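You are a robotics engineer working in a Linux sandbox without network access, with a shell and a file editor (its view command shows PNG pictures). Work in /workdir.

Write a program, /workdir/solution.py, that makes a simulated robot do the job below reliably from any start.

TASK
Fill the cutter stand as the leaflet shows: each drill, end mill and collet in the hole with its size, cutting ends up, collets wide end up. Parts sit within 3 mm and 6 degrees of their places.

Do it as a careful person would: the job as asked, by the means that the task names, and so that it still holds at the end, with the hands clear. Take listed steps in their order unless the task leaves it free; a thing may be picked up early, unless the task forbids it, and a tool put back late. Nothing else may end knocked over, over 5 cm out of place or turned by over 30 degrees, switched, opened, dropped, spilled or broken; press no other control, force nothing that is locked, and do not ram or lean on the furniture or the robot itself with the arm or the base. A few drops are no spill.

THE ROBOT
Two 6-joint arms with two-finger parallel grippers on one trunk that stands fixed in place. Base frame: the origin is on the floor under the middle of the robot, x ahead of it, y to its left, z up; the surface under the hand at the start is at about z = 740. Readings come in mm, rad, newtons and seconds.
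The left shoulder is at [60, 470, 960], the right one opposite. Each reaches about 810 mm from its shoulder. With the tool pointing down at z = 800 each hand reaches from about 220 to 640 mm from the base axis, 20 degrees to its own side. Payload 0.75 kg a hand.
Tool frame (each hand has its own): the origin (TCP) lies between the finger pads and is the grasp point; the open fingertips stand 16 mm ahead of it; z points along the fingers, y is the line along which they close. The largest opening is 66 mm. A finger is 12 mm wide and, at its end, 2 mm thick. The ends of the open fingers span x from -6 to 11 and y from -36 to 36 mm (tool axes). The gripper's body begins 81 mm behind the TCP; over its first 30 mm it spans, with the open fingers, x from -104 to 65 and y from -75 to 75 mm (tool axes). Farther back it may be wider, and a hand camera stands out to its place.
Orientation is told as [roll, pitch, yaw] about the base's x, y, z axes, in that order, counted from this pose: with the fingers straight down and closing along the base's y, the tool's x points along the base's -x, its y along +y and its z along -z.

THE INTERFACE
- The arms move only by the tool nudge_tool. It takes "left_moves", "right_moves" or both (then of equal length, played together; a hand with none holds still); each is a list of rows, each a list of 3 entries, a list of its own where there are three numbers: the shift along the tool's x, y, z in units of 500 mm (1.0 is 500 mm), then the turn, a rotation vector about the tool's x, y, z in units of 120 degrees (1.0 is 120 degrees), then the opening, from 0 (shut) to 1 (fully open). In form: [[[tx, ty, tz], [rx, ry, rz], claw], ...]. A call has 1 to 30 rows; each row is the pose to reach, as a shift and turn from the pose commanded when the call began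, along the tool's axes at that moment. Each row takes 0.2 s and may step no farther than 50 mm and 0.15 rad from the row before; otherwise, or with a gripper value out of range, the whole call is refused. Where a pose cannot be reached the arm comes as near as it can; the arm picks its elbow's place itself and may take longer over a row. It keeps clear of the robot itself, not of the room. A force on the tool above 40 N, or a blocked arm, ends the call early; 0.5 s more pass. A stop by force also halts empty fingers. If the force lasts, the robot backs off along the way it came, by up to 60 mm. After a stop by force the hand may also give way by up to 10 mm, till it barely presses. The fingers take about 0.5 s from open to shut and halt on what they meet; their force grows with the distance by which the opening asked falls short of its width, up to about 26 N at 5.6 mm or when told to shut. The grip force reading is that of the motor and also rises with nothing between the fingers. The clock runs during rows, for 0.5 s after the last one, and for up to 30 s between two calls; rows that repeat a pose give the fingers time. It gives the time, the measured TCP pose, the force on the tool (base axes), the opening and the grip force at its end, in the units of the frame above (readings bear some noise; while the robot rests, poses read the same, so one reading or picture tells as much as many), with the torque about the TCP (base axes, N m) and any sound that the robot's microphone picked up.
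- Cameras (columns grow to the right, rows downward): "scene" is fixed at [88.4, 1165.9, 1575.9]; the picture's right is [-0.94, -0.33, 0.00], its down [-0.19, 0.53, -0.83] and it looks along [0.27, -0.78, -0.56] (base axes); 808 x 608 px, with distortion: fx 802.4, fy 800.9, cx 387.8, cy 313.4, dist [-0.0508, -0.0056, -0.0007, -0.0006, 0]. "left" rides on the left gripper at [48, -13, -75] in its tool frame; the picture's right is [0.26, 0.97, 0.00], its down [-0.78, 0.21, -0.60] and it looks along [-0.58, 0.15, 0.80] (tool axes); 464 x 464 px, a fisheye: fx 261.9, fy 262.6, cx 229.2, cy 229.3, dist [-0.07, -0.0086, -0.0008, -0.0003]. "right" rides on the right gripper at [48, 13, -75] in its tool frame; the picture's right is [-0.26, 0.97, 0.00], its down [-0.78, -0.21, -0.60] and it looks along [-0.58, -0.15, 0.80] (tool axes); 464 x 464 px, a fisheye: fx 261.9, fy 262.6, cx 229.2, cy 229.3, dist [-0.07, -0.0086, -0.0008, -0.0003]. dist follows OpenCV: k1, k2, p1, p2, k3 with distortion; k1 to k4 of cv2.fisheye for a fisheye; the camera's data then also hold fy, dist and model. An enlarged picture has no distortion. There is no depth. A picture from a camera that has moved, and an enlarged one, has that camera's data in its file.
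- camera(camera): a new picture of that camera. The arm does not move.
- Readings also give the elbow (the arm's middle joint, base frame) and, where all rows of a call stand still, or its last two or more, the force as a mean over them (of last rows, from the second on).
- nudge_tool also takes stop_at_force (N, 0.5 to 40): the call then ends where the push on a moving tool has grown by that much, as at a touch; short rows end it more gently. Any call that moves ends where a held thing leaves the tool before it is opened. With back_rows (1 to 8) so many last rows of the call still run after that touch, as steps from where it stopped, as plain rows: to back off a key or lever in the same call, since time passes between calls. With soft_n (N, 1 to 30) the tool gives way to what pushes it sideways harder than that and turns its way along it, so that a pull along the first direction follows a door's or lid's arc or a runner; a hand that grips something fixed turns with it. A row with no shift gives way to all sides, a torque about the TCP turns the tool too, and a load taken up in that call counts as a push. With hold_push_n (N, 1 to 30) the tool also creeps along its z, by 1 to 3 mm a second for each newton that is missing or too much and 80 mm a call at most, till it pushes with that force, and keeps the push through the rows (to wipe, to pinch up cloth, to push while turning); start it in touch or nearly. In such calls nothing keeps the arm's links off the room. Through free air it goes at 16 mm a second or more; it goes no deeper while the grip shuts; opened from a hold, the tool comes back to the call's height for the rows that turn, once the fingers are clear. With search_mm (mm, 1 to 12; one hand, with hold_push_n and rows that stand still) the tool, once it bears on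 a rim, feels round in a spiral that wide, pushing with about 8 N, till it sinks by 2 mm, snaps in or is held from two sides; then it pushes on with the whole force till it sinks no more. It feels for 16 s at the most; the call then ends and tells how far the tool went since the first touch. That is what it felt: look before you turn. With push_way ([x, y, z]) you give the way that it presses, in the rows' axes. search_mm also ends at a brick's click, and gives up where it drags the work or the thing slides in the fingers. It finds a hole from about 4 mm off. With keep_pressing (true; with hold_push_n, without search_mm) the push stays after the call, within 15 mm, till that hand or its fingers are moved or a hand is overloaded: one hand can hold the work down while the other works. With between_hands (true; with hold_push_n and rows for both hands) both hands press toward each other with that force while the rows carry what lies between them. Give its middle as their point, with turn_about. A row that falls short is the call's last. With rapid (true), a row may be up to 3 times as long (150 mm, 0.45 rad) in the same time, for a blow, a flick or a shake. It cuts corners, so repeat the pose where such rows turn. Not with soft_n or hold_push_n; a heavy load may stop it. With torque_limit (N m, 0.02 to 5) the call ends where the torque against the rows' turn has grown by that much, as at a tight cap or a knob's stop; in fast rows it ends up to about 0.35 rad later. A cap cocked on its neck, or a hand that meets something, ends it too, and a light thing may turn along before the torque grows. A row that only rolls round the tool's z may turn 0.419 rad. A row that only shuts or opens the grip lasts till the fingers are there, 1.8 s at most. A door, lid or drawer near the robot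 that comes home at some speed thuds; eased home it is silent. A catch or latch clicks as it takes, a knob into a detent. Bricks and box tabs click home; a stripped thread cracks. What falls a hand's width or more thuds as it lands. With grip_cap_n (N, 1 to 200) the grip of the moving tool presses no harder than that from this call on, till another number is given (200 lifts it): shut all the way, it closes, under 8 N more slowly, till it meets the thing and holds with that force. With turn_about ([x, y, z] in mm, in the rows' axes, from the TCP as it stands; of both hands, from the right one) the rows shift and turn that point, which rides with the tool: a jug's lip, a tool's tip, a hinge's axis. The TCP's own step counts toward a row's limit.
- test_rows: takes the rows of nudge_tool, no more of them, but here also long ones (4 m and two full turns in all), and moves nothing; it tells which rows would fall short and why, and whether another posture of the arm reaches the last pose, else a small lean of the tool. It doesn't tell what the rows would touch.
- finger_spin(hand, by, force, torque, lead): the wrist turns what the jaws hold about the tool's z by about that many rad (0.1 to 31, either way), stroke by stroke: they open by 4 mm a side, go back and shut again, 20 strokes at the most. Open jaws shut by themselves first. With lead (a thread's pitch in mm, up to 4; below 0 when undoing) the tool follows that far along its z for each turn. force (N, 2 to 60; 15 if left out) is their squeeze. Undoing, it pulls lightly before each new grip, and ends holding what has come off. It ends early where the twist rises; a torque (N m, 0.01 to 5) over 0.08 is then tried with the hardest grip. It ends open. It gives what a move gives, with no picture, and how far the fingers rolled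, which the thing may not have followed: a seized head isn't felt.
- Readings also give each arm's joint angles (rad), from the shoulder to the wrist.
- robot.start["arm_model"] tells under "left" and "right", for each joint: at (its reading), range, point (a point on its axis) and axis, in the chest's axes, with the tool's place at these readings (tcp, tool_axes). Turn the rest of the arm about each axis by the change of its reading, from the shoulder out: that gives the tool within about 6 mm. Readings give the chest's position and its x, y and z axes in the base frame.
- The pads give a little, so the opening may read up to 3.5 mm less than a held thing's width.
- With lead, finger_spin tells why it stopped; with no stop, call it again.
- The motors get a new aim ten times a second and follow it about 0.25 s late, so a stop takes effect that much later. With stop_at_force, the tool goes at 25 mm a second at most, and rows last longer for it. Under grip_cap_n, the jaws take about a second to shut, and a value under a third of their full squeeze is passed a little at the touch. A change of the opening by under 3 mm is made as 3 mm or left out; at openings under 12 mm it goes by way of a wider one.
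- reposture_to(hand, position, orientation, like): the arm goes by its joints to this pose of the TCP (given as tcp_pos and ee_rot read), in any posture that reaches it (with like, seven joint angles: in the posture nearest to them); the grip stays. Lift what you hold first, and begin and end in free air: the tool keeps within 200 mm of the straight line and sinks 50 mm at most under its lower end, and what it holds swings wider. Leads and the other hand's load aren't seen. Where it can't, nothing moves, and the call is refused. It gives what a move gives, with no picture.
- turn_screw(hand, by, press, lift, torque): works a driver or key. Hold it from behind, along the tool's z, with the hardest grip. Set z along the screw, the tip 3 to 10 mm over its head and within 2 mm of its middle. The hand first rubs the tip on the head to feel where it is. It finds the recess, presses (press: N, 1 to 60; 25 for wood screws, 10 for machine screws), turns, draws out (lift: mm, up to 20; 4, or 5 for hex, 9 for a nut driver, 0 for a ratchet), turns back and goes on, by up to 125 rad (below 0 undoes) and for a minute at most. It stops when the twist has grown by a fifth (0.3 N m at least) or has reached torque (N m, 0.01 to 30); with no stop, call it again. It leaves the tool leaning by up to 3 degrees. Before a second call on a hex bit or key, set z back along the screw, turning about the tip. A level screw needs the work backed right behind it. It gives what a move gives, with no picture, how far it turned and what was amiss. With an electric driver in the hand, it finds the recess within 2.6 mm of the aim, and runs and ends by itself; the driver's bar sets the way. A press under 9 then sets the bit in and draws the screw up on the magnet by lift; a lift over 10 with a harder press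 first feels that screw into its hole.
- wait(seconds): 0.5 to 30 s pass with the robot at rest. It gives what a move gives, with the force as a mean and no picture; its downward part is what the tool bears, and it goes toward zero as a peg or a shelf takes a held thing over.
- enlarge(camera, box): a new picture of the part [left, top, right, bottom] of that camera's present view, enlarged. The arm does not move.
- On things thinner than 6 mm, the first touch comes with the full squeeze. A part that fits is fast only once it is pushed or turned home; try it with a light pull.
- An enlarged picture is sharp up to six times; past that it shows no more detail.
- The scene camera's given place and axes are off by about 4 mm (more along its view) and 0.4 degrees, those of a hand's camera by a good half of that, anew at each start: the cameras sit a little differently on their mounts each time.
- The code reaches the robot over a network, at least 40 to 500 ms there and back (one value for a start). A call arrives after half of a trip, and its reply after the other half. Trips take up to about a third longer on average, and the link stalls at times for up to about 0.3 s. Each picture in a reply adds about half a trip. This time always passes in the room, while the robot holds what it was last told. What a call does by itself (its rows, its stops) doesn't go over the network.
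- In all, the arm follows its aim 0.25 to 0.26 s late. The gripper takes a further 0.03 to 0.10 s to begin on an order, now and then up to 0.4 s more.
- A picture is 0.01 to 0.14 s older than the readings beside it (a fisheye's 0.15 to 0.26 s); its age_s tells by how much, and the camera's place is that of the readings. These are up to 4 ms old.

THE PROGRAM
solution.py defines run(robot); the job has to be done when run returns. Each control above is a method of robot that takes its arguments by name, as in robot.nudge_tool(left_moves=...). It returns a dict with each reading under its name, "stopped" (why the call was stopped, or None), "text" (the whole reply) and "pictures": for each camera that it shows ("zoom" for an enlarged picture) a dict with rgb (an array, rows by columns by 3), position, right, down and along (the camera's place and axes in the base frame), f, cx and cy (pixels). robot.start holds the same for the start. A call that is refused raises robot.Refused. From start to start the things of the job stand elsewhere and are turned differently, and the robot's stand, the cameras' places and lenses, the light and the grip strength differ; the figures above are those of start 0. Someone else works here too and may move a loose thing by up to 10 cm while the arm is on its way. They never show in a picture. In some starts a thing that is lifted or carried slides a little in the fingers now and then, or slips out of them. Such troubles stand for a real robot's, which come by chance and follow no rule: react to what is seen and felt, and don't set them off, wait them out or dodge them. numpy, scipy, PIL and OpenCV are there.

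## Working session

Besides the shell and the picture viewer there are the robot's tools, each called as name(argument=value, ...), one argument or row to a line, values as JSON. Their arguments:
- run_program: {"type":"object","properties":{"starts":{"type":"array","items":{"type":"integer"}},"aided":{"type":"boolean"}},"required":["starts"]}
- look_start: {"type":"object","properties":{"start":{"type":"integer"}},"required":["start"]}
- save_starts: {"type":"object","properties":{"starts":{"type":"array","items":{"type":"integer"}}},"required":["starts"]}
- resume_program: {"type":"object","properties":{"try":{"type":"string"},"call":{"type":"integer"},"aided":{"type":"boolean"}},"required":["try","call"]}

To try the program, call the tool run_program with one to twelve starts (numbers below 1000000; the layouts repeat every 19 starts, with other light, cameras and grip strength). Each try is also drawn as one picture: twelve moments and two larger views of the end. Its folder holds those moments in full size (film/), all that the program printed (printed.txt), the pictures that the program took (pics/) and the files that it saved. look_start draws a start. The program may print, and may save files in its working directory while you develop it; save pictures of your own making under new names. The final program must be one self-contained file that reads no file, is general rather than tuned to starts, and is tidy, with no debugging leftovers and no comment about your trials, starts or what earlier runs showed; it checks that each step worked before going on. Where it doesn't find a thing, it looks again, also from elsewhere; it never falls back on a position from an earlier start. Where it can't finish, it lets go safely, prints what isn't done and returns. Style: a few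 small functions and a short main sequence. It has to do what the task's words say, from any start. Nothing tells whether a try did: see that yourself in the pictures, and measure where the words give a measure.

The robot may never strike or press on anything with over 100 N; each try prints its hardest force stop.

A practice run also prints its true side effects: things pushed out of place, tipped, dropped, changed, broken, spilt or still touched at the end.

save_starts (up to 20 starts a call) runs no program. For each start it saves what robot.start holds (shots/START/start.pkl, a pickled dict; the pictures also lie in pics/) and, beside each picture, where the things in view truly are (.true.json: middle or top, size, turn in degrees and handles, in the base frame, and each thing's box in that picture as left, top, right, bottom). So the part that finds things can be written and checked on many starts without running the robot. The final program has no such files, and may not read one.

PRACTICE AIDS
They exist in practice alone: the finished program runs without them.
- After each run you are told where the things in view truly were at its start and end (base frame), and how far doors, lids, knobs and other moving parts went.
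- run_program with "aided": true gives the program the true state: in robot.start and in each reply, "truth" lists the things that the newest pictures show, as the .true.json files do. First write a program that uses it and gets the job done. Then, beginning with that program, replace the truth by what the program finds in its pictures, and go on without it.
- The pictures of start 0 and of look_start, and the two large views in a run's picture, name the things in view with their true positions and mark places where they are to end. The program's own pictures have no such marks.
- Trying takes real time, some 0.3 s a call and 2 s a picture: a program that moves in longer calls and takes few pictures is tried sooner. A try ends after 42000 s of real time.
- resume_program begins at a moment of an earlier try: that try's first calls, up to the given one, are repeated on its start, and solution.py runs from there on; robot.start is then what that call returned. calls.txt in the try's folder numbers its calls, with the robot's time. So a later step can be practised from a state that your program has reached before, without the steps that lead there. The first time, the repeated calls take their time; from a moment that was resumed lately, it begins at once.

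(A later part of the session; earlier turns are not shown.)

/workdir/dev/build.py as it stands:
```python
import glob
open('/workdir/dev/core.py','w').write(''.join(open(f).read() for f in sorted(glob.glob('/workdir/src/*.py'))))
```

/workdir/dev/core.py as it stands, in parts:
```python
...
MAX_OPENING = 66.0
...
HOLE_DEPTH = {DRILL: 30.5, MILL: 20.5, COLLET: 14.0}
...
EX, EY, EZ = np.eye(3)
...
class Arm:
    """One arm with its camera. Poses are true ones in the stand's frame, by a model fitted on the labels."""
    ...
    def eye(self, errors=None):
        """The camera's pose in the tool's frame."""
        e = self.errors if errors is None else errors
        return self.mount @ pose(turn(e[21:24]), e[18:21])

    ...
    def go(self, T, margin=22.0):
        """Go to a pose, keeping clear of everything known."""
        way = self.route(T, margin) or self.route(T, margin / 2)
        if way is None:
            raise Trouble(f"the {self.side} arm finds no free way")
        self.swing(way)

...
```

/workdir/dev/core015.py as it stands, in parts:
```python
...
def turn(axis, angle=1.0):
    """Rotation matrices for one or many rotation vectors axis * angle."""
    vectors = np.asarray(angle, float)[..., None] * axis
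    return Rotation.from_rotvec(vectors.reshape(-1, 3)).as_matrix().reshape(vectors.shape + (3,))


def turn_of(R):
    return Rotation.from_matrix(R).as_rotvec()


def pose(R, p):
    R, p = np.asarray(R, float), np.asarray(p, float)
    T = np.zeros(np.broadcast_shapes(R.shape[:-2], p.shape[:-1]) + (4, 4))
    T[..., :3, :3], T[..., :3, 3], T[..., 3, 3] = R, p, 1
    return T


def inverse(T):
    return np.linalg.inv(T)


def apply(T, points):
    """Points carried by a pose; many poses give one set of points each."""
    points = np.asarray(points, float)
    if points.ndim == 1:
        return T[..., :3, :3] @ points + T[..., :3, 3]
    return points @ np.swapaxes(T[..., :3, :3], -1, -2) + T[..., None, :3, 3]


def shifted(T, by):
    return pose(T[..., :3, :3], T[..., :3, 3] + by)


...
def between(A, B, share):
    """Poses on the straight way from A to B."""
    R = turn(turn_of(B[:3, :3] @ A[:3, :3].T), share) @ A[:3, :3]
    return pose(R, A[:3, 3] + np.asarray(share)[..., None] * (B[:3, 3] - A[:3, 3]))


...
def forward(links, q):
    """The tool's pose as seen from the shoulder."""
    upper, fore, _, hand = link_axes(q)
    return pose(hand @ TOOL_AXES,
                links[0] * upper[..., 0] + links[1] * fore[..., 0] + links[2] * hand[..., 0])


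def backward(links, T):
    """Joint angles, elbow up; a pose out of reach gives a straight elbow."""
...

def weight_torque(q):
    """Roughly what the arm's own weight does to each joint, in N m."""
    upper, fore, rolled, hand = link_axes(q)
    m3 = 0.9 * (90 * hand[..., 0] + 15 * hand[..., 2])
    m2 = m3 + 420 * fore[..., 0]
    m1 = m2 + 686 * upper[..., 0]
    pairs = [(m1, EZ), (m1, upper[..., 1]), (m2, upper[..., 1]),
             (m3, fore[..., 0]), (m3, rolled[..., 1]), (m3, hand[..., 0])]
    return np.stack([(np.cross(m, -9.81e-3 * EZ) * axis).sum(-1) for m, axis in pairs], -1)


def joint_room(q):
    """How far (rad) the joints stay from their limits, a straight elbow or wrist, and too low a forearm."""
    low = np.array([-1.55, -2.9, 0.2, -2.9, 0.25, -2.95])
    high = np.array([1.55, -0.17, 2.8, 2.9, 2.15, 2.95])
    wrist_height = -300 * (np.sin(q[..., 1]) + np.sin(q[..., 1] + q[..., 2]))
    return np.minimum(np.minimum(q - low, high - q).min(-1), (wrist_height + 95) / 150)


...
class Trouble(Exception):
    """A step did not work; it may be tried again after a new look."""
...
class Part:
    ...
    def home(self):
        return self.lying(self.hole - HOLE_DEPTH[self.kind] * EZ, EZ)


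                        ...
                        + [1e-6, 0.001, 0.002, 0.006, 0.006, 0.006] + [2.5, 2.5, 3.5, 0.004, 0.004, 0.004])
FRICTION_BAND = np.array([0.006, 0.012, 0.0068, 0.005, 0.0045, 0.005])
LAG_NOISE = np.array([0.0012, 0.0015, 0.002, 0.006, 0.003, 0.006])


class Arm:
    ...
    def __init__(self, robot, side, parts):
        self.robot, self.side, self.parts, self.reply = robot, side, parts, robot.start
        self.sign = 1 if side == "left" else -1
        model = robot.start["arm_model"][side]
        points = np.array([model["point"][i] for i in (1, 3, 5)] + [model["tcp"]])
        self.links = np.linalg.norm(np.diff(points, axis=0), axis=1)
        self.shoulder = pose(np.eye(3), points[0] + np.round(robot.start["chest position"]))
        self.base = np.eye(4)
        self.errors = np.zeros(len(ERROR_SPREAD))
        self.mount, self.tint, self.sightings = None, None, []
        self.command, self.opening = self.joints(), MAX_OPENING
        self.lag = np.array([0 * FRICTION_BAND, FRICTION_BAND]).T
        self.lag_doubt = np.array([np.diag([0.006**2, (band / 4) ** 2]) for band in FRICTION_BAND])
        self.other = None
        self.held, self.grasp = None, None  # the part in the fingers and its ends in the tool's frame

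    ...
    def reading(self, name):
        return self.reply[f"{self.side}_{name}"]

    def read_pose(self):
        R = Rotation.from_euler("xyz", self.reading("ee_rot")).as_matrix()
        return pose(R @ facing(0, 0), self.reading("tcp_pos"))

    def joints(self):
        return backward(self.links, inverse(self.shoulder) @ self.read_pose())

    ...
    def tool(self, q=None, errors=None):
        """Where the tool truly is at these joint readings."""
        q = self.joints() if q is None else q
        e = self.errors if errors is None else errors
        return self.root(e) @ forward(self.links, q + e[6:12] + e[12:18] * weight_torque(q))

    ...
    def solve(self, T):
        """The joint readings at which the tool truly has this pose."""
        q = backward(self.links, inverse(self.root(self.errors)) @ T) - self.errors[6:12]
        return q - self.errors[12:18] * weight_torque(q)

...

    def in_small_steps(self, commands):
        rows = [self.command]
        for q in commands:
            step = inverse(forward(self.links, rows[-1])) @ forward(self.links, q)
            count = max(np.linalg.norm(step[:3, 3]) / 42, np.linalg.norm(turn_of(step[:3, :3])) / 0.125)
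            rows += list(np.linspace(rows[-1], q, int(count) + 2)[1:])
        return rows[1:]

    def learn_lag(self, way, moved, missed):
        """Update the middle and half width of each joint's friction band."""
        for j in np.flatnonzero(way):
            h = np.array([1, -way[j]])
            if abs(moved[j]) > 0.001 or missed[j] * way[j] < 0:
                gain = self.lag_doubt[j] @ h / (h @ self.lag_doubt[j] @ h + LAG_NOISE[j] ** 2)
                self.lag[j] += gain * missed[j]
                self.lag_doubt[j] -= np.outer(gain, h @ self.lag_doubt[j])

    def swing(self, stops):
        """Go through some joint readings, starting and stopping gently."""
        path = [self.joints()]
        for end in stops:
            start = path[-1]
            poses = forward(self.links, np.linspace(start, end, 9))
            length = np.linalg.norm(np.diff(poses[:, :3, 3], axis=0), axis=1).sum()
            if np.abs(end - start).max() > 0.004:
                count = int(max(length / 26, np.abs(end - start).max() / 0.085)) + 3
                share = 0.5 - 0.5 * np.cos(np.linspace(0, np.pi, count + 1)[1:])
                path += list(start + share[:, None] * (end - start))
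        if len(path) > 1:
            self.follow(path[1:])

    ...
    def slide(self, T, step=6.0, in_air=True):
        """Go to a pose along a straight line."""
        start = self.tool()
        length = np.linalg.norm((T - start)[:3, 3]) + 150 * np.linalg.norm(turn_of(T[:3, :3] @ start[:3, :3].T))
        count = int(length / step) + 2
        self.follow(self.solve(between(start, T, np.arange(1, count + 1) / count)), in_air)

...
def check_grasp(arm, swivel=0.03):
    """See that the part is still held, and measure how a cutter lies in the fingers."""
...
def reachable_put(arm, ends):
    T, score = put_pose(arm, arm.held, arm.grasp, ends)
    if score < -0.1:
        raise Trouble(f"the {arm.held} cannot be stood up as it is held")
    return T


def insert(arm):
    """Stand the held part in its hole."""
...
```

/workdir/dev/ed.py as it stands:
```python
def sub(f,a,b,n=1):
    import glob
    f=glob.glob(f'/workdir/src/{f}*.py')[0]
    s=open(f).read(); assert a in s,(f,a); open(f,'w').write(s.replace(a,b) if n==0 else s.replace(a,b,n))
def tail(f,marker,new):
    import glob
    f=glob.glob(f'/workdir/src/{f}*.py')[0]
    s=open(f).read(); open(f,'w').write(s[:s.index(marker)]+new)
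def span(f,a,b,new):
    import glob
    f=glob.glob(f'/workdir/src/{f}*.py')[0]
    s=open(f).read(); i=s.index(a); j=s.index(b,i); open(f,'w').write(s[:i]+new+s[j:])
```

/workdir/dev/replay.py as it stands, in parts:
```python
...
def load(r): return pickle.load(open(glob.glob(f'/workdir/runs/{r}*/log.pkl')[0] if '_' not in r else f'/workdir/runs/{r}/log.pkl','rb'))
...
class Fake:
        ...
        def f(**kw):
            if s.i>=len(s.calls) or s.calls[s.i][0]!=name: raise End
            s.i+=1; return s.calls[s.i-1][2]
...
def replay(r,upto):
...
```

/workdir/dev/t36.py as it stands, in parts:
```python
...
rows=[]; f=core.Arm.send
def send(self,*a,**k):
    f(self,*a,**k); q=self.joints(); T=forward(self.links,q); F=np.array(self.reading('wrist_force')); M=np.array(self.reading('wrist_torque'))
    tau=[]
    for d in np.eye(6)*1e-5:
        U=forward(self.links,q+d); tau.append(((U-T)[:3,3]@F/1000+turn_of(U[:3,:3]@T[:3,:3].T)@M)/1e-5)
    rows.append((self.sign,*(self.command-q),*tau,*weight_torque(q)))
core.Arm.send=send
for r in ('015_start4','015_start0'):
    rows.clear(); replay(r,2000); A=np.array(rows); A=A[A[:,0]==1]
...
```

```bash
cd /workdir; cat > dev/e1.py <<'E'
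import numpy as np
def main(C,robot,say,arms,parts):
    from core import EZ,shifted,apply,forward,backward
    np.set_printoptions(precision=1,suppress=True,linewidth=220,formatter={'float':lambda x:'%5.1f'%x})
    arm=[a for a in arms if a.held][0]; part=arm.held; depth=C.HOLE_DEPTH[part.kind]
    arm.go(shifted(C.reachable_put(arm,part.home()),(depth+45)*EZ))
    J=lambda: np.array(arm.reading('joint angles'))[[0,1,3,4,5,6]]*1000
    c0=arm.command.copy(); j0=J(); T0=forward(arm.links,c0)
    for name in ('z','sh'):
        for k in [1,2,3,4,5,6,3,0]*2:
            c=backward(arm.links,shifted(T0,-4*k*EZ)) if name=='z' else c0+np.array([0,.008*k,0,0,0,0])
            arm.send(list(np.linspace(arm.command,c,3)[1:])+[c])
            say(name,k,(arm.read_pose()[:3,3]-apply(arm.shoulder,forward(arm.links,c)[:3,3])),(J()-j0)-(c-c0)*1000*np.array([-1,1,1,-1,1,-1]),(arm.joints()-c)*1000)
E
```

```text
(no output)
```

resume_program(
  try="015_start4",
  call=165,
)

```text
start 4: the program ran to its end; ended at 389 s after 35 calls; force stops 0; side effects: new drill is still touched; picture: runs/020_start4/film.png
truly, at the start (base frame, mm): six millimetre collet middle [316.0, -305.0, 771.0], turned 84.0 degrees; eight millimetre collet middle [269.0, -305.0, 771.0], turned -154.0 degrees; ten millimetre collet middle [516.0, 1.0, 771.0], turned -129.0 degrees; twelve millimetre collet middle [373.0, -290.0, 771.0], turned 144.0 degrees; fourteen millimetre collet middle [277.0, -56.0, 771.0], turned 151.0 degrees; sixteen millimetre collet middle [280.0, -195.0, 771.0], turned -90.0 degrees; six millimetre end mill middle [448.0, -143.0, 770.0], turned -90.0 degrees; eight millimetre end mill middle [448.0, -303.0, 772.0], turned -90.0 degrees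; ten millimetre end mill middle [448.0, -223.0, 773.0], turned -90.0 degrees; twelve millimetre end mill middle [448.0, -103.0, 774.0], turned -90.0 degrees; fourteen millimetre end mill middle [448.0, -263.0, 776.0], turned -90.0 degrees; sixteen millimetre end mill middle [448.0, -183.0, 777.0], turned -90.0 degrees; six millimetre jobber drill middle [364.0, 433.0, 770.0], turned -90.0 degrees; seven millimetre jobber drill middle [369.0, 293.0, 771.0], turned -90.0 degrees; eight millimetre jobber drill middle [372.0, 363.0, 772.0], turned -90.0 degrees; nine millimetre jobber drill middle [374.0, 468.0, 772.0], turned -90.0 degrees
truly, at the end (base frame, mm): six millimetre collet middle [316.0, -305.0, 771.0], turned 84.0 degrees; eight millimetre collet middle [269.0, -305.0, 771.0], turned -154.0 degrees; ten millimetre collet middle [293.0, 71.0, 771.0], turned -129.0 degrees; twelve millimetre collet middle [373.0, -290.0, 771.0], turned 144.0 degrees; fourteen millimetre collet middle [277.0, -56.0, 771.0], turned 151.0 degrees; sixteen millimetre collet middle [280.0, -195.0, 771.0], turned -90.0 degrees; six millimetre end mill middle [448.0, -143.0, 770.0], turned -90.0 degrees; eight millimetre end mill middle [448.0, -303.0, 772.0], turned -90.0 degrees; ten millimetre end mill middle [448.0, -223.0, 773.0], turned -90.0 degrees; twelve millimetre end mill middle [448.0, -103.0, 774.0], turned -90.0 degrees; fourteen millimetre end mill middle [448.0, -263.0, 776.0], turned -90.0 degrees; sixteen millimetre end mill middle [448.0, -183.0, 777.0], turned -90.0 degrees; six millimetre jobber drill middle [364.0, 433.0, 770.0], turned -90.0 degrees; seven millimetre jobber drill middle [369.0, 293.0, 771.0], turned -90.0 degrees; eight millimetre jobber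 drill middle [467.0, 118.0, 896.0], turned -100.0 degrees; nine millimetre jobber drill middle [467.0, 80.0, 836.0], turned -89.0 degrees
```

```bash
cd /workdir; cut -c1-130 runs/020_start4/out.txt
```

```text
[4] z 1 [ -0.3  -0.2   1.4] [  0.0  -9.2  -1.9   6.7  -1.3 -11.5] [ -2.2  -2.0  -2.5  -9.9   3.8   9.8]
[5] z 2 [ -0.0  -0.9   1.7] [ -1.0  -7.5  -3.6   6.2  -2.8 -11.9] [ -2.0  -1.7  -4.5  -9.7   1.8  10.7]
[6] z 3 [  0.4  -1.8   3.4] [ -1.0 -10.0  -5.1   2.5  -4.4 -13.1] [ -2.1  -3.6  -5.7  -5.1   1.1  10.7]
[7] z 4 [  0.6  -2.4   3.7] [ -1.0 -10.5  -6.4  -0.3  -5.1 -13.1] [ -1.8  -3.6  -6.0  -0.9  -0.7   8.0]
[8] z 5 [  0.8  -2.1   3.9] [ -1.0 -10.1  -5.6   0.7  -3.0 -10.9] [ -1.8  -3.6  -7.0  -4.5   1.2   9.4]
[9] z 6 [  0.9  -2.3   3.1] [ -1.0  -8.8  -6.5   1.6  -5.0 -13.5] [ -1.5  -1.8  -7.6  -3.8  -0.2  10.1]
[10] z 3 [ -0.1   0.3  -8.1] [ -1.0  13.0  -3.1  -1.5   0.6  -3.1] [ -0.9  18.9  -3.7  -0.1   3.3  -0.3]
[11] z 0 [ -0.8   1.6  -9.3] [ -1.0  13.0   2.0  -3.0   1.0  -1.0] [ -1.0  18.3   0.9  -1.2   5.1  -0.3]
[12] z 1 [ -0.3   1.0  -4.4] [ -1.0   1.8   0.1   5.7  -0.3 -13.5] [ -0.4   8.7  -0.8  -5.9   2.8  11.3]
[13] z 2 [ -0.0   0.1   0.6] [ -1.0  -7.5  -1.6   6.2  -1.8 -20.9] [ -1.2  -0.4  -3.0 -10.3   3.2  17.6]
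[14] z 3 [  0.4  -1.1   2.9] [ -1.0 -10.0  -3.1   4.5  -3.4 -15.1] [ -1.1  -3.6  -3.5  -2.6   0.9   9.8]
[15] z 4 [  0.6  -1.5   1.7] [ -1.0  -5.5  -4.4  -0.3  -5.1 -13.1] [ -1.7   0.5  -5.9  -2.8   2.5  10.0]
[16] z 5 [  1.0  -1.7   2.9] [ -1.0 -10.1  -5.6   3.7  -5.0 -17.9] [ -0.4  -2.4  -7.5  -7.7  -1.5  15.5]
[17] z 6 [  0.7  -1.8  -0.2] [ -1.0  -2.8  -6.5   4.6  -5.0 -16.5] [ -1.2   4.6  -8.1  -5.4  -0.3  11.9]
[18] z 3 [ -0.1   0.6 -11.0] [ -1.0  20.0  -3.1  -4.5   0.6  -1.1] [ -1.1  25.8  -5.0  -0.1   5.5  -1.7]
[19] z 0 [ -0.4   1.5 -10.0] [ -1.0  14.0   2.0  -3.0   1.0  -1.0] [ -0.7  21.0  -0.8  -0.8   5.8  -1.1]
[20] sh 1 [ -0.8   0.5  -6.4] [ -1.0   6.0   0.0   0.0  -6.0  -3.0] [ -0.7  11.8   0.0  -3.5  -0.5   1.1]
[21] sh 2 [ -0.4  -0.4  -2.0] [ -1.0  -2.0   0.0  -3.0  -6.0   0.0] [ -0.8   4.2  -0.4   0.9  -0.6  -2.1]
[22] sh 3 [  0.2  -1.5   1.9] [ -1.0 -10.0   0.0 -12.0  -6.0   4.0] [ -0.9  -1.6  -0.3  11.2  -0.4  -8.0]
[23] sh 4 [  0.1   0.6   1.0] [ -1.0  -9.0   0.0   0.0   0.0  -1.0] [ -0.5  -1.7   0.3  -2.2   3.9  -1.4]
[24] sh 5 [  0.3   0.4   3.7] [ -1.0 -13.0   0.0   2.0   0.0   2.0] [ -0.0  -7.4   1.2  -0.7   3.3  -6.0]
[25] sh 6 [  0.3  -0.7   3.0] [ -1.0 -11.0   0.0  -5.0  -4.0   0.0] [ -0.1  -5.6   0.3   3.4  -0.4  -4.2]
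[26] sh 3 [ -1.2   1.3  -9.8] [ -1.0  11.0   0.0   4.0  -4.0  -8.0] [ -0.9  18.8  -0.5  -6.5   1.7   5.6]
[27] sh 0 [ -0.9   1.7 -10.8] [ -1.0  14.0   0.0   7.0  -2.0 -10.0] [ -0.9  21.0  -1.3  -9.8   3.7   8.0]
[28] sh 1 [ -0.5   0.7  -5.4] [ -1.0   5.0   0.0  -1.0  -2.0  -7.0] [ -1.1  11.0  -0.5  -2.9   3.4   4.7]
[29] sh 2 [ -0.4   0.5  -1.6] [ -1.0  -3.0   0.0   2.0  -2.0  -8.0] [ -0.2   2.3   0.8  -2.4   0.6   3.2]
[30] sh 3 [  0.2   0.4   1.1] [ -1.0  -8.0   0.0   0.0   0.0  -7.0] [ -0.2  -1.5  -0.6  -2.8   3.5   3.3]
[31] sh 4 [  0.1   0.4   1.5] [ -1.0  -9.0   0.0   2.0   0.0  -1.0] [ -0.6  -2.7   0.0  -2.8   3.6  -2.7]
[32] sh 5 [  0.3  -0.5   3.4] [ -1.0 -12.0   0.0   2.0  -2.0  -7.0] [ -0.8  -5.8  -2.8  -7.9   1.8   8.0]
[33] sh 6 [  0.3  -0.4   3.5] [ -1.0 -14.0   0.0   2.0  -2.0  -7.0] [ -1.1  -6.0  -1.6  -4.8   3.3   4.1]
[34] sh 3 [ -0.6   0.9  -7.8] [ -1.0  10.0   0.0  -1.0   0.0  -3.0] [ -1.4  17.0  -1.6  -2.1   5.1   1.8]
[35] sh 0 [ -0.9   1.9 -11.9] [ -1.0  16.0   0.0   5.0   0.0 -12.0] [ -0.2  22.8   0.2  -5.2   2.7   7.2]
[35] real time 40
```

```bash
cd /workdir/dev; cat > t37.py <<'E'
from replay import *
rows=[]; f=core.Arm.learn_lag
def ll(self,way,moved,missed):
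    q=self.joints(); m,h=self.lag.T
    rows.append(np.array([self.sign+0*way,way,moved,missed,missed+m-way*h,weight_torque(q),q,0*way+(self.held is not None),0*way+self.robot.i])); f(self,way,moved,missed)
core.Arm.learn_lag=ll; core.print=lambda *a:None
out={}
for r in ('015_start4','015_start0','015_start7','015_start14'):
    rows.clear(); replay(r,2000); out[r]=np.array(rows)
pickle.dump(out,open('/tmp/lag.pkl','wb'))
E
python3 t37.py; cat > t38.py <<'E'
from replay import *
D=pickle.load(open('/tmp/lag.pkl','rb'))
for j in range(6):
  for r,A in D.items():
    for s in (1,-1):
        B=A[(A[:,0,0]==s)&(np.abs(A[:,2,j])>0.003)][:,:,j]; way,moved,missed,e,tau=B[:,1],B[:,2],B[:,3],B[:,4],B[:,5]
        if s==-1 and r[-2:]!='t4': continue
        res=[]
        for X in ([1+0*way,-way],[1+0*way,-way,-way*np.abs(tau),tau],[1+0*way,-way,-way*np.abs(tau),tau,way*np.minimum(np.abs(moved),.1)*10]):
            X=np.array(X).T; c=np.linalg.lstsq(X,e,rcond=None)[0]; res.append((X@c-e).std()*1000)
        print(j,r[-2:],s,len(B),'now %.1f'%(missed.std()*1000),np.array(res),c*1000,'tau %.1f %.1f'%(np.abs(tau).min(),np.abs(tau).max()))
E
python3 t38.py
```

```text
replayed 899
replayed 793
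replayed 755
replayed 778
0 t4 1 115 now 3.3 [3.11 3.11 3.11] [2.55 4.43 0.   0.   0.12] tau 0.0 0.0
0 t4 -1 83 now 7.2 [6.65 6.65 6.1 ] [-4.28  8.28  0.    0.    6.12] tau 0.0 0.0
0 t0 1 109 now 4.2 [3.35 3.35 3.22] [1.35 6.85 0.   0.   2.56] tau 0.0 0.0
0 t7 1 95 now 5.8 [4.28 4.28 3.98] [2.48 6.77 0.   0.   4.3 ] tau 0.0 0.0
0 14 1 116 now 4.2 [3.2  3.2  3.12] [0.54 5.69 0.   0.   1.9 ] tau 0.0 0.0
1 t4 1 136 now 6.4 [5.09 3.29 3.28] [-11.39   5.59   0.88   2.44   1.01] tau 2.7 10.1
1 t4 -1 95 now 7.1 [7.37 5.76 5.7 ] [-7.97  6.36  0.37  2.06 -2.33] tau 3.4 11.0
1 t0 1 143 now 6.5 [5.55 2.56 2.48] [-12.82   7.87   0.68   2.78   1.82] tau 3.5 10.2
1 t7 1 126 now 7.8 [6.67 2.86 2.85] [-13.62   4.81   0.8    2.73  -0.81] tau 3.4 11.0
1 14 1 148 now 7.8 [6.14 2.96 2.94] [-15.3   10.01   0.36   3.14   0.81] tau 3.4 10.8
2 t4 1 122 now 5.7 [4.87 4.78 4.73] [-5.12 10.08 -0.96  0.98  1.74] tau 2.1 4.3
2 t4 -1 83 now 9.3 [7.94 7.91 7.72] [-0.43  9.79 -0.    0.16  4.6 ] tau 1.8 4.4
2 t0 1 127 now 6.6 [5.94 5.59 5.56] [-21.16  10.45  -0.99   4.64   1.35] tau 2.6 4.3
2 t7 1 120 now 7.3 [6.92 6.89 6.68] [-4.09 12.92 -1.45 -0.08  4.14] tau 3.0 4.6
2 14 1 138 now 8.0 [6.85 6.46 6.13] [-14.53  24.56  -4.57   2.25   5.2 ] tau 2.9 4.5
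3 t4 1 145 now 8.2 [8.34 7.92 7.81] [-0.45  2.34 13.8   1.04  3.5 ] tau 0.0 0.7
3 t4 -1 86 now 12.6 [11.01 10.57 10.21] [ 3.95  8.85 -7.78 -7.02  6.95] tau 0.0 0.6
3 t0 1 147 now 8.2 [7.92 7.74 7.51] [-3.49  4.84  3.17  6.02  4.99] tau 0.0 0.7
3 t7 1 117 now 9.0 [9.98 9.6  9.59] [-8.73  2.14  6.73  6.69  1.2 ] tau 0.0 0.7
3 14 1 141 now 7.9 [8.07 8.06 7.97] [-6.69  4.21  0.75  3.36  3.06] tau 0.0 0.6
4 t4 1 150 now 4.8 [4.94 4.5  4.49] [ 2.29  5.27 -7.8   4.45  1.13] tau 0.0 0.8
4 t4 -1 94 now 6.6 [6.27 6.15 6.08] [ 2.04  8.95 -6.84  3.32  2.42] tau 0.0 0.7
4 t0 1 143 now 4.9 [4.6  4.3  4.28] [ 2.19  5.46 -3.31  5.84  1.15] tau 0.0 0.6
4 t7 1 131 now 5.0 [4.88 4.86 4.83] [ 0.29  4.39 -1.35  1.93 -1.24] tau 0.0 0.7
4 14 1 149 now 6.1 [6.23 5.32 5.31] [ 2.91  6.54 -4.12 10.54  0.99] tau 0.0 0.7
5 t4 1 143 now 7.0 [6.71 6.69 6.64] [  3.61   8.58  14.57 -18.32   2.01] tau 0.0 0.1
5 t4 -1 93 now 9.5 [8.68 8.6  8.4 ] [-4.32  6.62 13.86 43.33  4.77] tau 0.0 0.0
5 t0 1 142 now 7.4 [7.18 7.13 7.13] [  3.9    5.25 -25.24 -19.04   0.05] tau 0.0 0.1
5 t7 1 121 now 8.6 [9.81 9.8  9.79] [ 6.8   6.49 12.6  17.01  0.93] tau 0.0 0.1
5 14 1 143 now 6.7 [6.4  6.27 6.25] [  5.17   6.64 -42.78  12.8   -1.15] tau 0.0 0.1
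```

```bash
cd /workdir/dev; cat > t38.py <<'E'
from replay import *
np.set_printoptions(precision=1,suppress=True,linewidth=220,formatter={'float':lambda x:'%5.1f'%x})
D=pickle.load(open('/tmp/lag.pkl','rb')); links=np.array([306,300,200.])
def twist_effect(q):
    T=forward(links,q); out=[]
    for d in np.eye(6):
        U=pose(turn(d[3:]*1e-4),d[:3]*1e-1)@T; out.append((backward(links,U)-q)/1e-4)
    return np.array(out).T
for r,A in D.items():
  for s in (1,-1):
    B=A[(A[:,0,0]==s)&(A[:,8,0]<840)]
    X=[];Y=[];Jn=[];big=[]
    for b in B:
        E=twist_effect(b[6])
        for j in range(6):
            if abs(b[2,j])>0.003:
                o=np.eye(6)[j]; way=b[1,j]; tau=b[5,j]; bg=np.abs(b[2]).max()>0.2
                X.append(np.r_[E[j],-way*o,tau*o[1:5],-way*abs(tau)*o[1],way*o*bg,o]); Y.append(b[4,j]); Jn.append(j); big.append(bg)
    X,Y,Jn,big=map(np.array,(X,Y,Jn,big))
    w=1/np.array([2,2,3,6,4,6])[Jn]
    for n in (17,23,29):
        c=np.linalg.lstsq(np.vstack([X[:,:n]*w[:,None],np.eye(n)*.05]),np.r_[Y*w,np.zeros(n)],rcond=None)[0]; e=(X[:,:n]@c-Y)*1000
        if n==23: cc=c*1000; print(r[-2:],s,'small',np.array([e[(Jn==j)&~big].std() for j in range(6)]),'big',np.array([e[(Jn==j)&big].std() for j in range(6)]),'\n     D',cc[:6],'half',cc[6:12],'sag',cc[12:17],'over',cc[17:])
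        if n==29: print('     with offsets',np.array([e[(Jn==j)&~big].std() for j in range(6)]))
E
python3 t38.py
```

```text
t4 1 small [  2.0   2.7   3.7   4.5   3.0   4.6] big [  2.5   2.8   3.4   4.2   3.8   5.1] 
     D [  2.0  -1.3  -0.1  -9.5 -16.2   0.5] half [  4.4   2.8   7.0   4.6   1.9   6.9] sag [  2.4   2.4  11.9   7.6   1.2] over [ -0.4   0.5   1.1   1.3  -0.1   1.8]
     with offsets [  2.0   2.7   3.7   4.5   3.0   4.7]
t4 -1 small [  2.4   3.8   3.8   3.5   4.4   4.0] big [  2.3   4.5   6.0   3.6   3.3   4.9] 
     D [  2.3   0.8  -0.9  17.3 -16.5   1.7] half [  4.8   2.3   6.9   3.7   4.3   3.0] sag [  2.8   2.7  11.2   3.7   1.2] over [ -0.0  -0.6  -1.0   0.7   1.3  -0.8]
     with offsets [  2.4   3.7   3.8   3.6   4.4   4.1]
t0 1 small [  3.4   1.8   3.0   4.7   2.9   5.1] big [  1.6   2.3   3.3   4.1   2.5   4.2] 
     D [  2.1  -1.7  -0.9 -11.6 -17.1   0.2] half [  6.5   4.3   6.8   3.6   3.2   3.9] sag [  2.5   2.2  12.0   6.8   1.0] over [  1.2   0.3  -0.4   1.3   0.9   0.0]
     with offsets [  3.4   1.8   3.0   4.7   3.0   5.1]
t0 -1 small [  1.5   2.0   3.0   3.7   2.8   3.9] big [  2.6   3.3   5.2   3.4   3.8   4.1] 
     D [  0.7   1.7  -2.0  22.3 -16.6  -0.8] half [  4.0   3.3   8.5   3.9   3.6   4.0] sag [  2.6   2.5  13.9   6.5   1.1] over [ -0.2   0.6   1.4   0.2   1.8  -0.8]
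     with offsets [  1.5   2.0   3.0   3.7   2.9   3.9]
t7 1 small [  1.3   1.9   3.0   5.9   2.6   5.7] big [  1.4   2.3   3.6   4.0   3.0   3.8] 
     D [  1.9  -1.7  -1.7 -17.6 -16.7   0.2] half [  6.0   1.8   6.8   3.7   3.1   5.5] sag [  2.5   2.6  14.2   7.2   1.2] over [  0.6  -0.4   0.3  -0.4   0.2  -0.8]
     with offsets [  1.3   1.7   3.0   5.9   2.6   5.8]
t7 -1 small [  1.5   2.1   3.7   3.7   2.4   3.9] big [  1.6   2.0   3.0   2.9   3.0   3.8] 
     D [  1.4   1.4  -1.2  15.9 -17.7  -0.6] half [  6.2   4.0   8.3   2.9   3.9   3.9] sag [  2.5   2.3   9.7   6.2   1.0] over [  0.2   0.0   0.3   0.8   1.2  -1.1]
     with offsets [  1.5   2.1   3.8   3.7   2.4   3.9]
14 1 small [  1.4   2.0   3.5   4.4   3.3   4.2] big [  2.0   2.9   4.4   4.5   3.1   4.9] 
     D [  2.3  -1.9  -1.0 -13.3 -18.6  -0.7] half [  5.3   4.2   6.4   2.8   3.5   4.1] sag [  2.7   2.5  14.0   7.6   1.1] over [  0.3   0.2   1.7   0.1   0.9  -2.0]
     with offsets [  1.4   2.0   3.5   4.4   3.3   4.1]
14 -1 small [  2.1   3.1   3.3   2.8   3.0   2.8] big [  1.5   2.4   4.8   3.1   4.1   3.5] 
     D [  1.2   2.2  -2.3  20.4 -17.1  -0.9] half [  4.1   2.6   6.5   2.6   1.5   5.2] sag [  2.5   2.5  10.0   5.7   1.2] over [  0.2   0.2  -0.7   0.1  -0.9  -0.5]
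     with offsets [  2.2   3.1   3.3   2.6   3.0   2.7]
```

```bash
cd /workdir; cat > /tmp/p.py <<'E'
import sys; sys.path.insert(0,'dev')
from ed import *
sub('40','''FRICTION_BAND = np.array([0.006, 0.012, 0.0068, 0.005, 0.0045, 0.005])
LAG_NOISE = np.array([0.0012, 0.0015, 0.002, 0.006, 0.003, 0.006])
''','''# How a joint trails its command: by its load (rad per N m), by friction (rad, and more under load), by chance.
SAG = np.array([0, 2.55, 2.45, 12.5, 6.7, 0]) / 1000
FRICTION = np.array([5.3, 3.2, 3.2, 3.6, 3.1, 4.5]) / 1000
FRICTION_BY_LOAD = 0.0011
JITTER = np.array([1.8, 2.2, 3.4, 4.5, 3.0, 4.5]) / 1000
''')
span('40','        self.command, self.opening = self.joints()','        self.other = None','''        self.opening, self.friction, self.doubt = MAX_OPENING, FRICTION, np.eye(12) * 0.001**2
        self.guess_command()
''')
span('40','    def send(','    def in_small_steps','''    def aim(self, q, way=0):
        """The command that holds the joints at these readings, or brings them there if they come that way."""
        torque = weight_torque(q)
        return q - SAG * torque + way * (self.friction + FRICTION_BY_LOAD * np.abs(torque))

    def guess_command(self):
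        """Take the present command, which is never told, from the readings; later moves will refine it."""
        self.command = self.aim(self.joints())
        spread = jacobian(self.links, self.command) * 0.01
        self.doubt[:6], self.doubt[:, :6] = 0, 0
        self.doubt[:6, :6] = spread @ spread.T

    def send(self, commands):
        """Run rows of joint commands; a call that stops early raises Trouble."""
        for first in range(0, len(commands), 30):
            chunk = np.array(commands[first:first + 30])
            steps = inverse(forward(self.links, self.command)) @ forward(self.links, chunk)
            rows = [[(T[:3, 3] / 500).tolist(), (np.degrees(turn_of(T[:3, :3])) / 120).tolist(),
                     float(self.opening / MAX_OPENING)] for T in steps]
            self.reply = self.other.reply = self.robot.nudge_tool(**{f"{self.side}_moves": rows})
            self.command = chunk[-1]
            if self.reply["stopped"] or "out of reach" in self.reply["text"]:
                self.guess_command()
                raise Trouble(f"the {self.side} arm stopped: {self.reply['stopped'] or 'out of reach'}")

    def follow(self, path, in_air=True):
        """Bring the joint readings along a path, leading each joint by what its friction holds back."""
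        start = here = self.joints()
        if joint_room(np.array(path)).min() < min(-0.12, joint_room(start) - 0.02):
            raise Trouble(f"the {self.side} arm cannot take that way")
        way, commands = np.zeros(6), []
        for q in path:
            moves = np.abs(q - here) > 0.0004
            way = np.where(moves, np.sign(q - here), way)
            if not commands:
                commands.append(self.aim(here, way))
            here = np.where(moves, q, here)
            commands.append(self.aim(here, way))
        self.send(self.in_small_steps(commands + commands[-1:] * 2 + [self.aim(here)]))
        if in_air:
            self.learn_lag(way, self.joints() - start, self.joints() - here)

''')
span('40','    def learn_lag','    def swing','''    def learn_lag(self, way, moved, missed):
        """Kalman update of the commanded pose and of the joints' friction, from how a move fell out."""
        telling = (way != 0) & ((np.abs(moved) > 0.002) | (missed * way < -0.002))
        H = np.c_[inverse(jacobian(self.links, self.command)), -np.diag(way)][telling]
        self.doubt += np.eye(12) * 0.0001**2
        gain = self.doubt @ H.T @ inverse(H @ self.doubt @ H.T + np.diag(JITTER[telling] ** 2))
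        change = gain @ missed[telling]
        self.doubt -= gain @ H @ self.doubt
        self.friction = self.friction + change[6:]
        self.command = backward(self.links, pose(turn(change[3:6]), 1000 * change[:3]) @ forward(self.links, self.command))

''')
sub('20','def weight_torque','''def jacobian(links, q):
    """The shift (m) and the turn about the shoulder that each joint gives the tool, in columns."""
    steps = forward(links, q + 1e-5 * np.eye(6)) @ inverse(forward(links, q))
    return np.c_[steps[:, :3, 3] / 1000, turn_of(steps[:, :3, :3])].T / 1e-5


def weight_torque''')
E
python3 /tmp/p.py; python3 dev/build.py
cat > dev/e1.py <<'E'
import numpy as np
def main(C,robot,say,arms,parts):
    from core import EZ,shifted,apply,between
    np.set_printoptions(precision=1,suppress=True,linewidth=220,formatter={'float':lambda x:'%4.1f'%x})
    arm=[a for a in arms if a.held][0]; part=arm.held; depth=C.HOLE_DEPTH[part.kind]
    arm.guess_command()
    H=C.reachable_put(arm,part.home())
    foot=lambda q=None: apply(arm.tool(q),arm.grasp[0])-part.hole
    for d in ([0,0,60],[-30,20,40],[-10,-20,60],[0,0,25],[0,0,12]):
        arm.go(shifted(H,depth*EZ+d)); say('go',foot()-d)
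    def jac(q): return np.array([(foot(q+d)-foot(q-d))/2e-4 for d in np.eye(6)*1e-4]).T
    def stir(H,z0,z1,v,n):
        q=arm.solve(between(shifted(H,(depth+z0)*EZ),shifted(H,(depth+z1)*EZ),np.linspace(0,1,n)))
        k=np.arange(n); a=k*np.pi*2/5; env=np.clip(np.minimum((k+1)/2,(n-1-k)/3),0,1)[:,None]
        J=jac(q[0]); circ=np.c_[np.cos(a),np.sin(a),0*a]@np.linalg.inv(J[:,:3]).T; circ=np.c_[circ,0*circ]
        way=np.sign(q[-1]-q[0])
        if v==1: cm=arm.aim(q+5.5*circ*env,way*[0,.4,0,1,1,1])
        else:
            u=circ/np.maximum(np.abs(circ).max(0),1e-9); cm=arm.aim(q+[0,0,1.0,2.0][v]*circ*env,u*env+way*[0,0,0,1,1,1]+(1-env)*way*[0,1,0,0,0,0]*(k>5)[:,None])
        arm.send(arm.in_small_steps(list(cm)))
    look=True
    for rep in range(48):
        if look: C.check_grasp(arm,0.05)
        if rep%4==0: a=rep/4*2.4; off=np.array([np.cos(a),np.sin(a),0])*[0,1.3,2,1.3][rep//4%4]+[0,.9,0]
        H=shifted(C.reachable_put(arm,part.home()),off); v=rep%4
        arm.slide(shifted(H,(depth+5)*EZ),3); f0=foot()
        if v==0: arm.slide(shifted(H,(depth-6)*EZ),2.5,in_air=False)
        else: stir(H,3,-5,v,30)
        f1=f2=foot()
        if f1[2]>-3.5: stir(H,-4,-8,max(v,1),18); f2=foot()
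        look=f2[2]<-3.5 or v==3
        say('V%d'%v,'IN ' if f1[2]<-3.5 else 'in2' if f2[2]<-3.5 else 'no ','off',off[:2]-[0,.9],'hover',f0-off,'end',f1,f2 if f2 is not f1 else '')
        arm.slide(shifted(H,(depth+12)*EZ),4,in_air=False)
    say(arm.friction*1000)
E
```

```text
(no output)
```

resume_program(
  try="015_start4",
  call=165,
)

```text
start 4: the program ran to its end; ended at 1096 s after 307 calls; force stops 0; side effects: new drill is still touched; picture: runs/021_start4/film.png
truly, at the start (base frame, mm): six millimetre collet middle [316.0, -305.0, 771.0], turned 84.0 degrees; eight millimetre collet middle [269.0, -305.0, 771.0], turned -154.0 degrees; ten millimetre collet middle [516.0, 1.0, 771.0], turned -129.0 degrees; twelve millimetre collet middle [373.0, -290.0, 771.0], turned 144.0 degrees; fourteen millimetre collet middle [277.0, -56.0, 771.0], turned 151.0 degrees; sixteen millimetre collet middle [280.0, -195.0, 771.0], turned -90.0 degrees; six millimetre end mill middle [448.0, -143.0, 770.0], turned -90.0 degrees; eight millimetre end mill middle [448.0, -303.0, 772.0], turned -90.0 degrees; ten millimetre end mill middle [448.0, -223.0, 773.0], turned -90.0 degrees; twelve millimetre end mill middle [448.0, -103.0, 774.0], turned -90.0 degrees; fourteen millimetre end mill middle [448.0, -263.0, 776.0], turned -90.0 degrees; sixteen millimetre end mill middle [448.0, -183.0, 777.0], turned -90.0 degrees; six millimetre jobber drill middle [364.0, 433.0, 770.0], turned -90.0 degrees; seven millimetre jobber drill middle [369.0, 293.0, 771.0], turned -90.0 degrees; eight millimetre jobber drill middle [372.0, 363.0, 772.0], turned -90.0 degrees; nine millimetre jobber drill middle [374.0, 468.0, 772.0], turned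 -90.0 degrees
truly, at the end (base frame, mm): six millimetre collet middle [316.0, -305.0, 771.0], turned 84.0 degrees; eight millimetre collet middle [269.0, -305.0, 771.0], turned -154.0 degrees; ten millimetre collet middle [293.0, 71.0, 771.0], turned -129.0 degrees; twelve millimetre collet middle [373.0, -290.0, 771.0], turned 144.0 degrees; fourteen millimetre collet middle [277.0, -56.0, 771.0], turned 151.0 degrees; sixteen millimetre collet middle [280.0, -195.0, 771.0], turned -90.0 degrees; six millimetre end mill middle [448.0, -143.0, 770.0], turned -90.0 degrees; eight millimetre end mill middle [448.0, -303.0, 772.0], turned -90.0 degrees; ten millimetre end mill middle [448.0, -223.0, 773.0], turned -90.0 degrees; twelve millimetre end mill middle [448.0, -103.0, 774.0], turned -90.0 degrees; fourteen millimetre end mill middle [448.0, -263.0, 776.0], turned -90.0 degrees; sixteen millimetre end mill middle [448.0, -183.0, 777.0], turned -90.0 degrees; six millimetre jobber drill middle [365.0, 433.0, 770.0], turned -90.0 degrees; seven millimetre jobber drill middle [369.0, 293.0, 771.0], turned -90.0 degrees; eight millimetre jobber drill middle [466.0, 118.0, 877.0], turned -104.0 degrees; nine millimetre jobber drill middle [467.0, 80.0, 836.0], turned -89.0 degrees
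```

```bash
cd /workdir; cut -c1-130 runs/021_start4/out.txt | sed -e 's/held l \[.*\] foot moved/fm/' -e 's/  */ /g' -e 's/gap.*//' -e 's/^\[[0-9]*\] //'
```

```text
go [-1.8 -1.5 3.6]
go [ 1.1 0.7 1.6]
go [ 0.2 -0.2 -1.6]
go [ 1.7 0.7 2.9]
go [-1.6 2.6 -2.6]
fm [-0.1 -0.3 -0.4] 
V0 in2 off [ 0.0 0.0] hover [ 0.4 -0.7 5.7] end [ 2.4 -0.2 -0.7] [ 1.0 0.5 -5.8]
fm [ 0.7 0.2 -0.9] 
V1 no off [ 0.0 0.0] hover [-0.4 0.1 3.7] end [ 3.7 1.6 0.1] [ 5.3 -1.6 -0.1]
V2 no off [ 0.0 0.0] hover [ 0.6 -0.2 3.8] end [ 1.9 -0.5 -0.4] [ 3.8 -1.9 -0.3]
V3 no off [ 0.0 0.0] hover [-0.9 1.2 3.0] end [ 2.3 -0.6 -0.2] [ 3.5 -2.4 -0.3]
fm [ 0.0 -0.0 0.7] 
V0 in2 off [-1.0 0.9] hover [ 0.8 -0.8 6.1] end [ 0.4 0.2 -1.7] [-0.2 1.2 -6.0]
fm [-0.7 -0.2 1.9] 
V1 in2 off [-1.0 0.9] hover [-0.5 0.1 4.8] end [ 0.9 0.1 -1.9] [ 0.6 0.9 -5.3]
fm [-0.5 -0.2 0.1] 
V2 in2 off [-1.0 0.9] hover [ 0.4 1.2 6.1] end [-0.2 0.6 -2.3] [-0.2 0.4 -6.1]
fm [-0.6 0.1 0.6] 
V3 in2 off [-1.0 0.9] hover [ 1.0 1.5 5.0] end [ 0.3 0.6 -3.2] [ 0.2 1.0 -6.2]
fm [ 0.0 0.1 1.7] 
V0 in2 off [ 0.2 -2.0] hover [-0.3 0.0 4.1] end [ 2.3 -1.7 -1.2] [ 2.6 -0.2 -6.0]
fm [ 0.5 0.2 -1.1] 
V1 no off [ 0.2 -2.0] hover [ 0.2 -0.1 4.3] end [ 2.8 -2.5 -0.8] [ 4.4 -4.9 -0.8]
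V2 no off [ 0.2 -2.0] hover [ 0.4 -0.9 6.5] end [ 3.1 -1.0 -1.0] [ 3.2 -3.8 -0.8]
V3 no off [ 0.2 -2.0] hover [ 0.6 -0.2 4.7] end [ 2.2 -2.0 -0.9] [ 3.3 -4.3 -0.9]
fm [ 0.0 -0.1 -0.6] 
V0 IN off [ 0.8 1.0] hover [ 0.8 1.2 5.4] end [ 0.4 0.2 -4.2] 
fm [ 0.0 -0.0 -1.5] 
V1 no off [ 0.8 1.0] hover [-0.8 0.6 4.7] end [ 3.7 1.0 -0.1] [ 4.6 -1.4 -0.0]
V2 no off [ 0.8 1.0] hover [ 0.5 0.8 4.9] end [ 1.6 0.3 -0.4] [ 3.6 -1.7 0.0]
V3 in2 off [ 0.8 1.0] hover [ 0.0 -0.3 5.2] end [ 1.2 -0.1 -0.7] [ 0.9 0.0 -6.3]
fm [ 0.7 0.3 1.7] 
V0 IN off [ 0.0 0.0] hover [-1.4 -0.0 3.8] end [ 1.6 0.9 -4.5] 
fm [-0.2 -0.3 -1.5] 
V1 in2 off [ 0.0 0.0] hover [ 0.3 -0.5 6.1] end [ 0.1 1.1 -2.9] [ 1.6 0.1 -6.4]
fm [ 0.4 -0.1 -0.4] 
V2 in2 off [ 0.0 0.0] hover [ 0.8 -1.6 8.0] end [ 1.7 -0.5 -1.7] [ 1.2 0.4 -5.7]
fm [ 0.2 0.4 0.8] 
V3 in2 off [ 0.0 0.0] hover [-0.8 0.2 2.8] end [ 1.4 0.8 -3.5] [ 1.6 0.9 -6.4]
fm [-0.3 -0.1 1.2] 
V0 IN off [ 1.1 -0.7] hover [-1.0 0.6 4.2] end [ 1.8 0.4 -4.3] 
fm [ 0.0 0.1 0.4] 
V1 IN off [ 1.1 -0.7] hover [ 0.6 1.7 4.2] end [ 2.0 1.2 -3.7] 
fm [-0.1 -0.1 0.8] 
V2 in2 off [ 1.1 -0.7] hover [-0.1 -1.3 5.7] end [ 2.7 -0.4 -3.1] [ 3.1 0.3 -6.3]
fm [-0.1 0.1 -0.5] 
V3 IN off [ 1.1 -0.7] hover [ 0.7 0.1 6.0] end [ 2.4 0.7 -4.5] 
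fm [-0.1 -0.4 -1.6] 
V0 in2 off [-0.5 1.9] hover [-0.0 1.0 5.1] end [ 0.8 0.5 -2.8] [-0.5 0.1 -6.6]
fm [-0.9 0.3 2.2] 
V1 in2 off [-0.5 1.9] hover [-0.6 -0.1 4.0] end [ 3.2 1.6 -0.9] [-0.9 1.3 -5.5]
fm [-1.4 -0.2 1.0] 
V2 in2 off [-0.5 1.9] hover [-0.6 -0.3 4.5] end [ 0.8 0.7 -2.0] [ 0.4 0.7 -5.6]
fm [-0.1 -0.1 -0.1] 
V3 in2 off [-0.5 1.9] hover [ 0.4 -0.5 5.1] end [ 0.5 0.6 -3.0] [-0.3 0.9 -6.9]
fm [-0.4 -0.1 0.5] 
V0 in2 off [-0.6 -1.2] hover [-0.4 0.2 4.5] end [ 1.4 -3.0 -0.2] [ 1.8 -0.4 -6.1]
fm [ 0.9 0.3 -0.7] 
V1 in2 off [-0.6 -1.2] hover [ 0.4 -0.1 4.8] end [ 1.4 -1.6 -0.8] [ 1.4 0.0 -6.3]
fm [ 0.3 0.1 -0.6] 
V2 no off [-0.6 -1.2] hover [ 0.1 -0.5 4.9] end [ 0.6 -0.5 -1.4] [ 3.2 -0.6 -2.0]
V3 no off [-0.6 -1.2] hover [ 0.3 -0.9 5.6] end [ 0.6 -2.8 -0.7] [ 1.9 -5.4 -0.7]
fm [ 1.0 -0.1 -1.7] 
V0 IN off [ 0.0 0.0] hover [ 0.5 -0.3 5.9] end [ 0.5 0.4 -5.0] 
fm [-0.5 -0.3 0.2] 
V1 no off [ 0.0 0.0] hover [-0.5 -0.4 6.7] end [ 2.9 0.3 -0.7] [ 2.0 -0.1 -2.4]
V2 in2 off [ 0.0 0.0] hover [ 0.2 -1.6 6.4] end [ 1.7 0.1 -3.3] [ 1.5 -0.4 -5.4]
fm [ 0.4 0.5 0.4] 
V3 in2 off [ 0.0 0.0] hover [ 0.1 1.1 3.8] end [ 1.5 -0.3 -1.9] [ 1.2 0.3 -7.0]
fm [-0.1 -0.3 -2.2] 
V0 in2 off [-1.2 0.5] hover [-0.1 0.0 6.1] end [ 0.4 -0.2 -1.3] [-0.3 -0.2 -5.8]
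fm [ 0.3 0.0 -0.8] 
V1 in2 off [-1.2 0.5] hover [-0.6 -0.3 5.3] end [ 0.0 0.5 -2.6] [ 0.7 0.1 -4.3]
fm [ 0.7 0.0 0.4] 
V2 in2 off [-1.2 0.5] hover [-0.1 -0.9 4.7] end [ 0.6 0.7 -1.7] [-0.0 0.6 -6.8]
fm [-0.3 0.0 0.9] 
V3 in2 off [-1.2 0.5] hover [-0.6 -1.3 5.3] end [ 0.4 -0.2 -1.8] [ 0.1 0.4 -5.5]
fm [-0.1 0.2 0.3] 
V0 no off [ 0.8 -1.8] hover [-0.0 -1.8 6.6] end [ 2.8 -3.1 -0.3] [ 4.1 -4.5 -0.9]
V1 in2 off [ 0.8 -1.8] hover [ 0.2 0.7 5.0] end [ 2.7 -0.1 -3.1] [ 2.0 0.0 -6.3]
fm [ 0.6 -0.0 -1.0] 
V2 no off [ 0.8 -1.8] hover [-0.7 -0.3 6.4] end [ 3.1 -3.3 -0.7] [ 3.7 -4.3 -1.0]
V3 no off [ 0.8 -1.8] hover [-0.0 -1.4 5.3] end [ 2.1 -2.4 -0.9] [ 3.7 -4.7 -1.0]
fm [ 0.0 -0.1 -0.4] 
V0 in2 off [ 0.4 1.2] hover [ 0.6 1.2 5.3] end [ 1.4 0.1 -2.0] [ 1.6 0.2 -4.9]
fm [ 0.1 0.2 1.5] 
V1 in2 off [ 0.4 1.2] hover [-0.6 -1.1 3.8] end [ 1.8 1.1 -2.8] [ 1.0 0.1 -6.4]
fm [-0.7 -0.1 0.1] 
V2 in2 off [ 0.4 1.2] hover [ 0.2 -0.5 4.1] end [ 1.8 1.8 -1.0] [ 0.8 0.4 -6.0]
fm [-0.1 0.1 1.7] 
V3 in2 off [ 0.4 1.2] hover [ 0.2 -1.6 6.0] end [ 1.2 2.7 -1.6] [ 2.5 0.4 -5.6]
[ 4.3 3.0 2.4 1.5 2.5 2.3]
real time 1138
```

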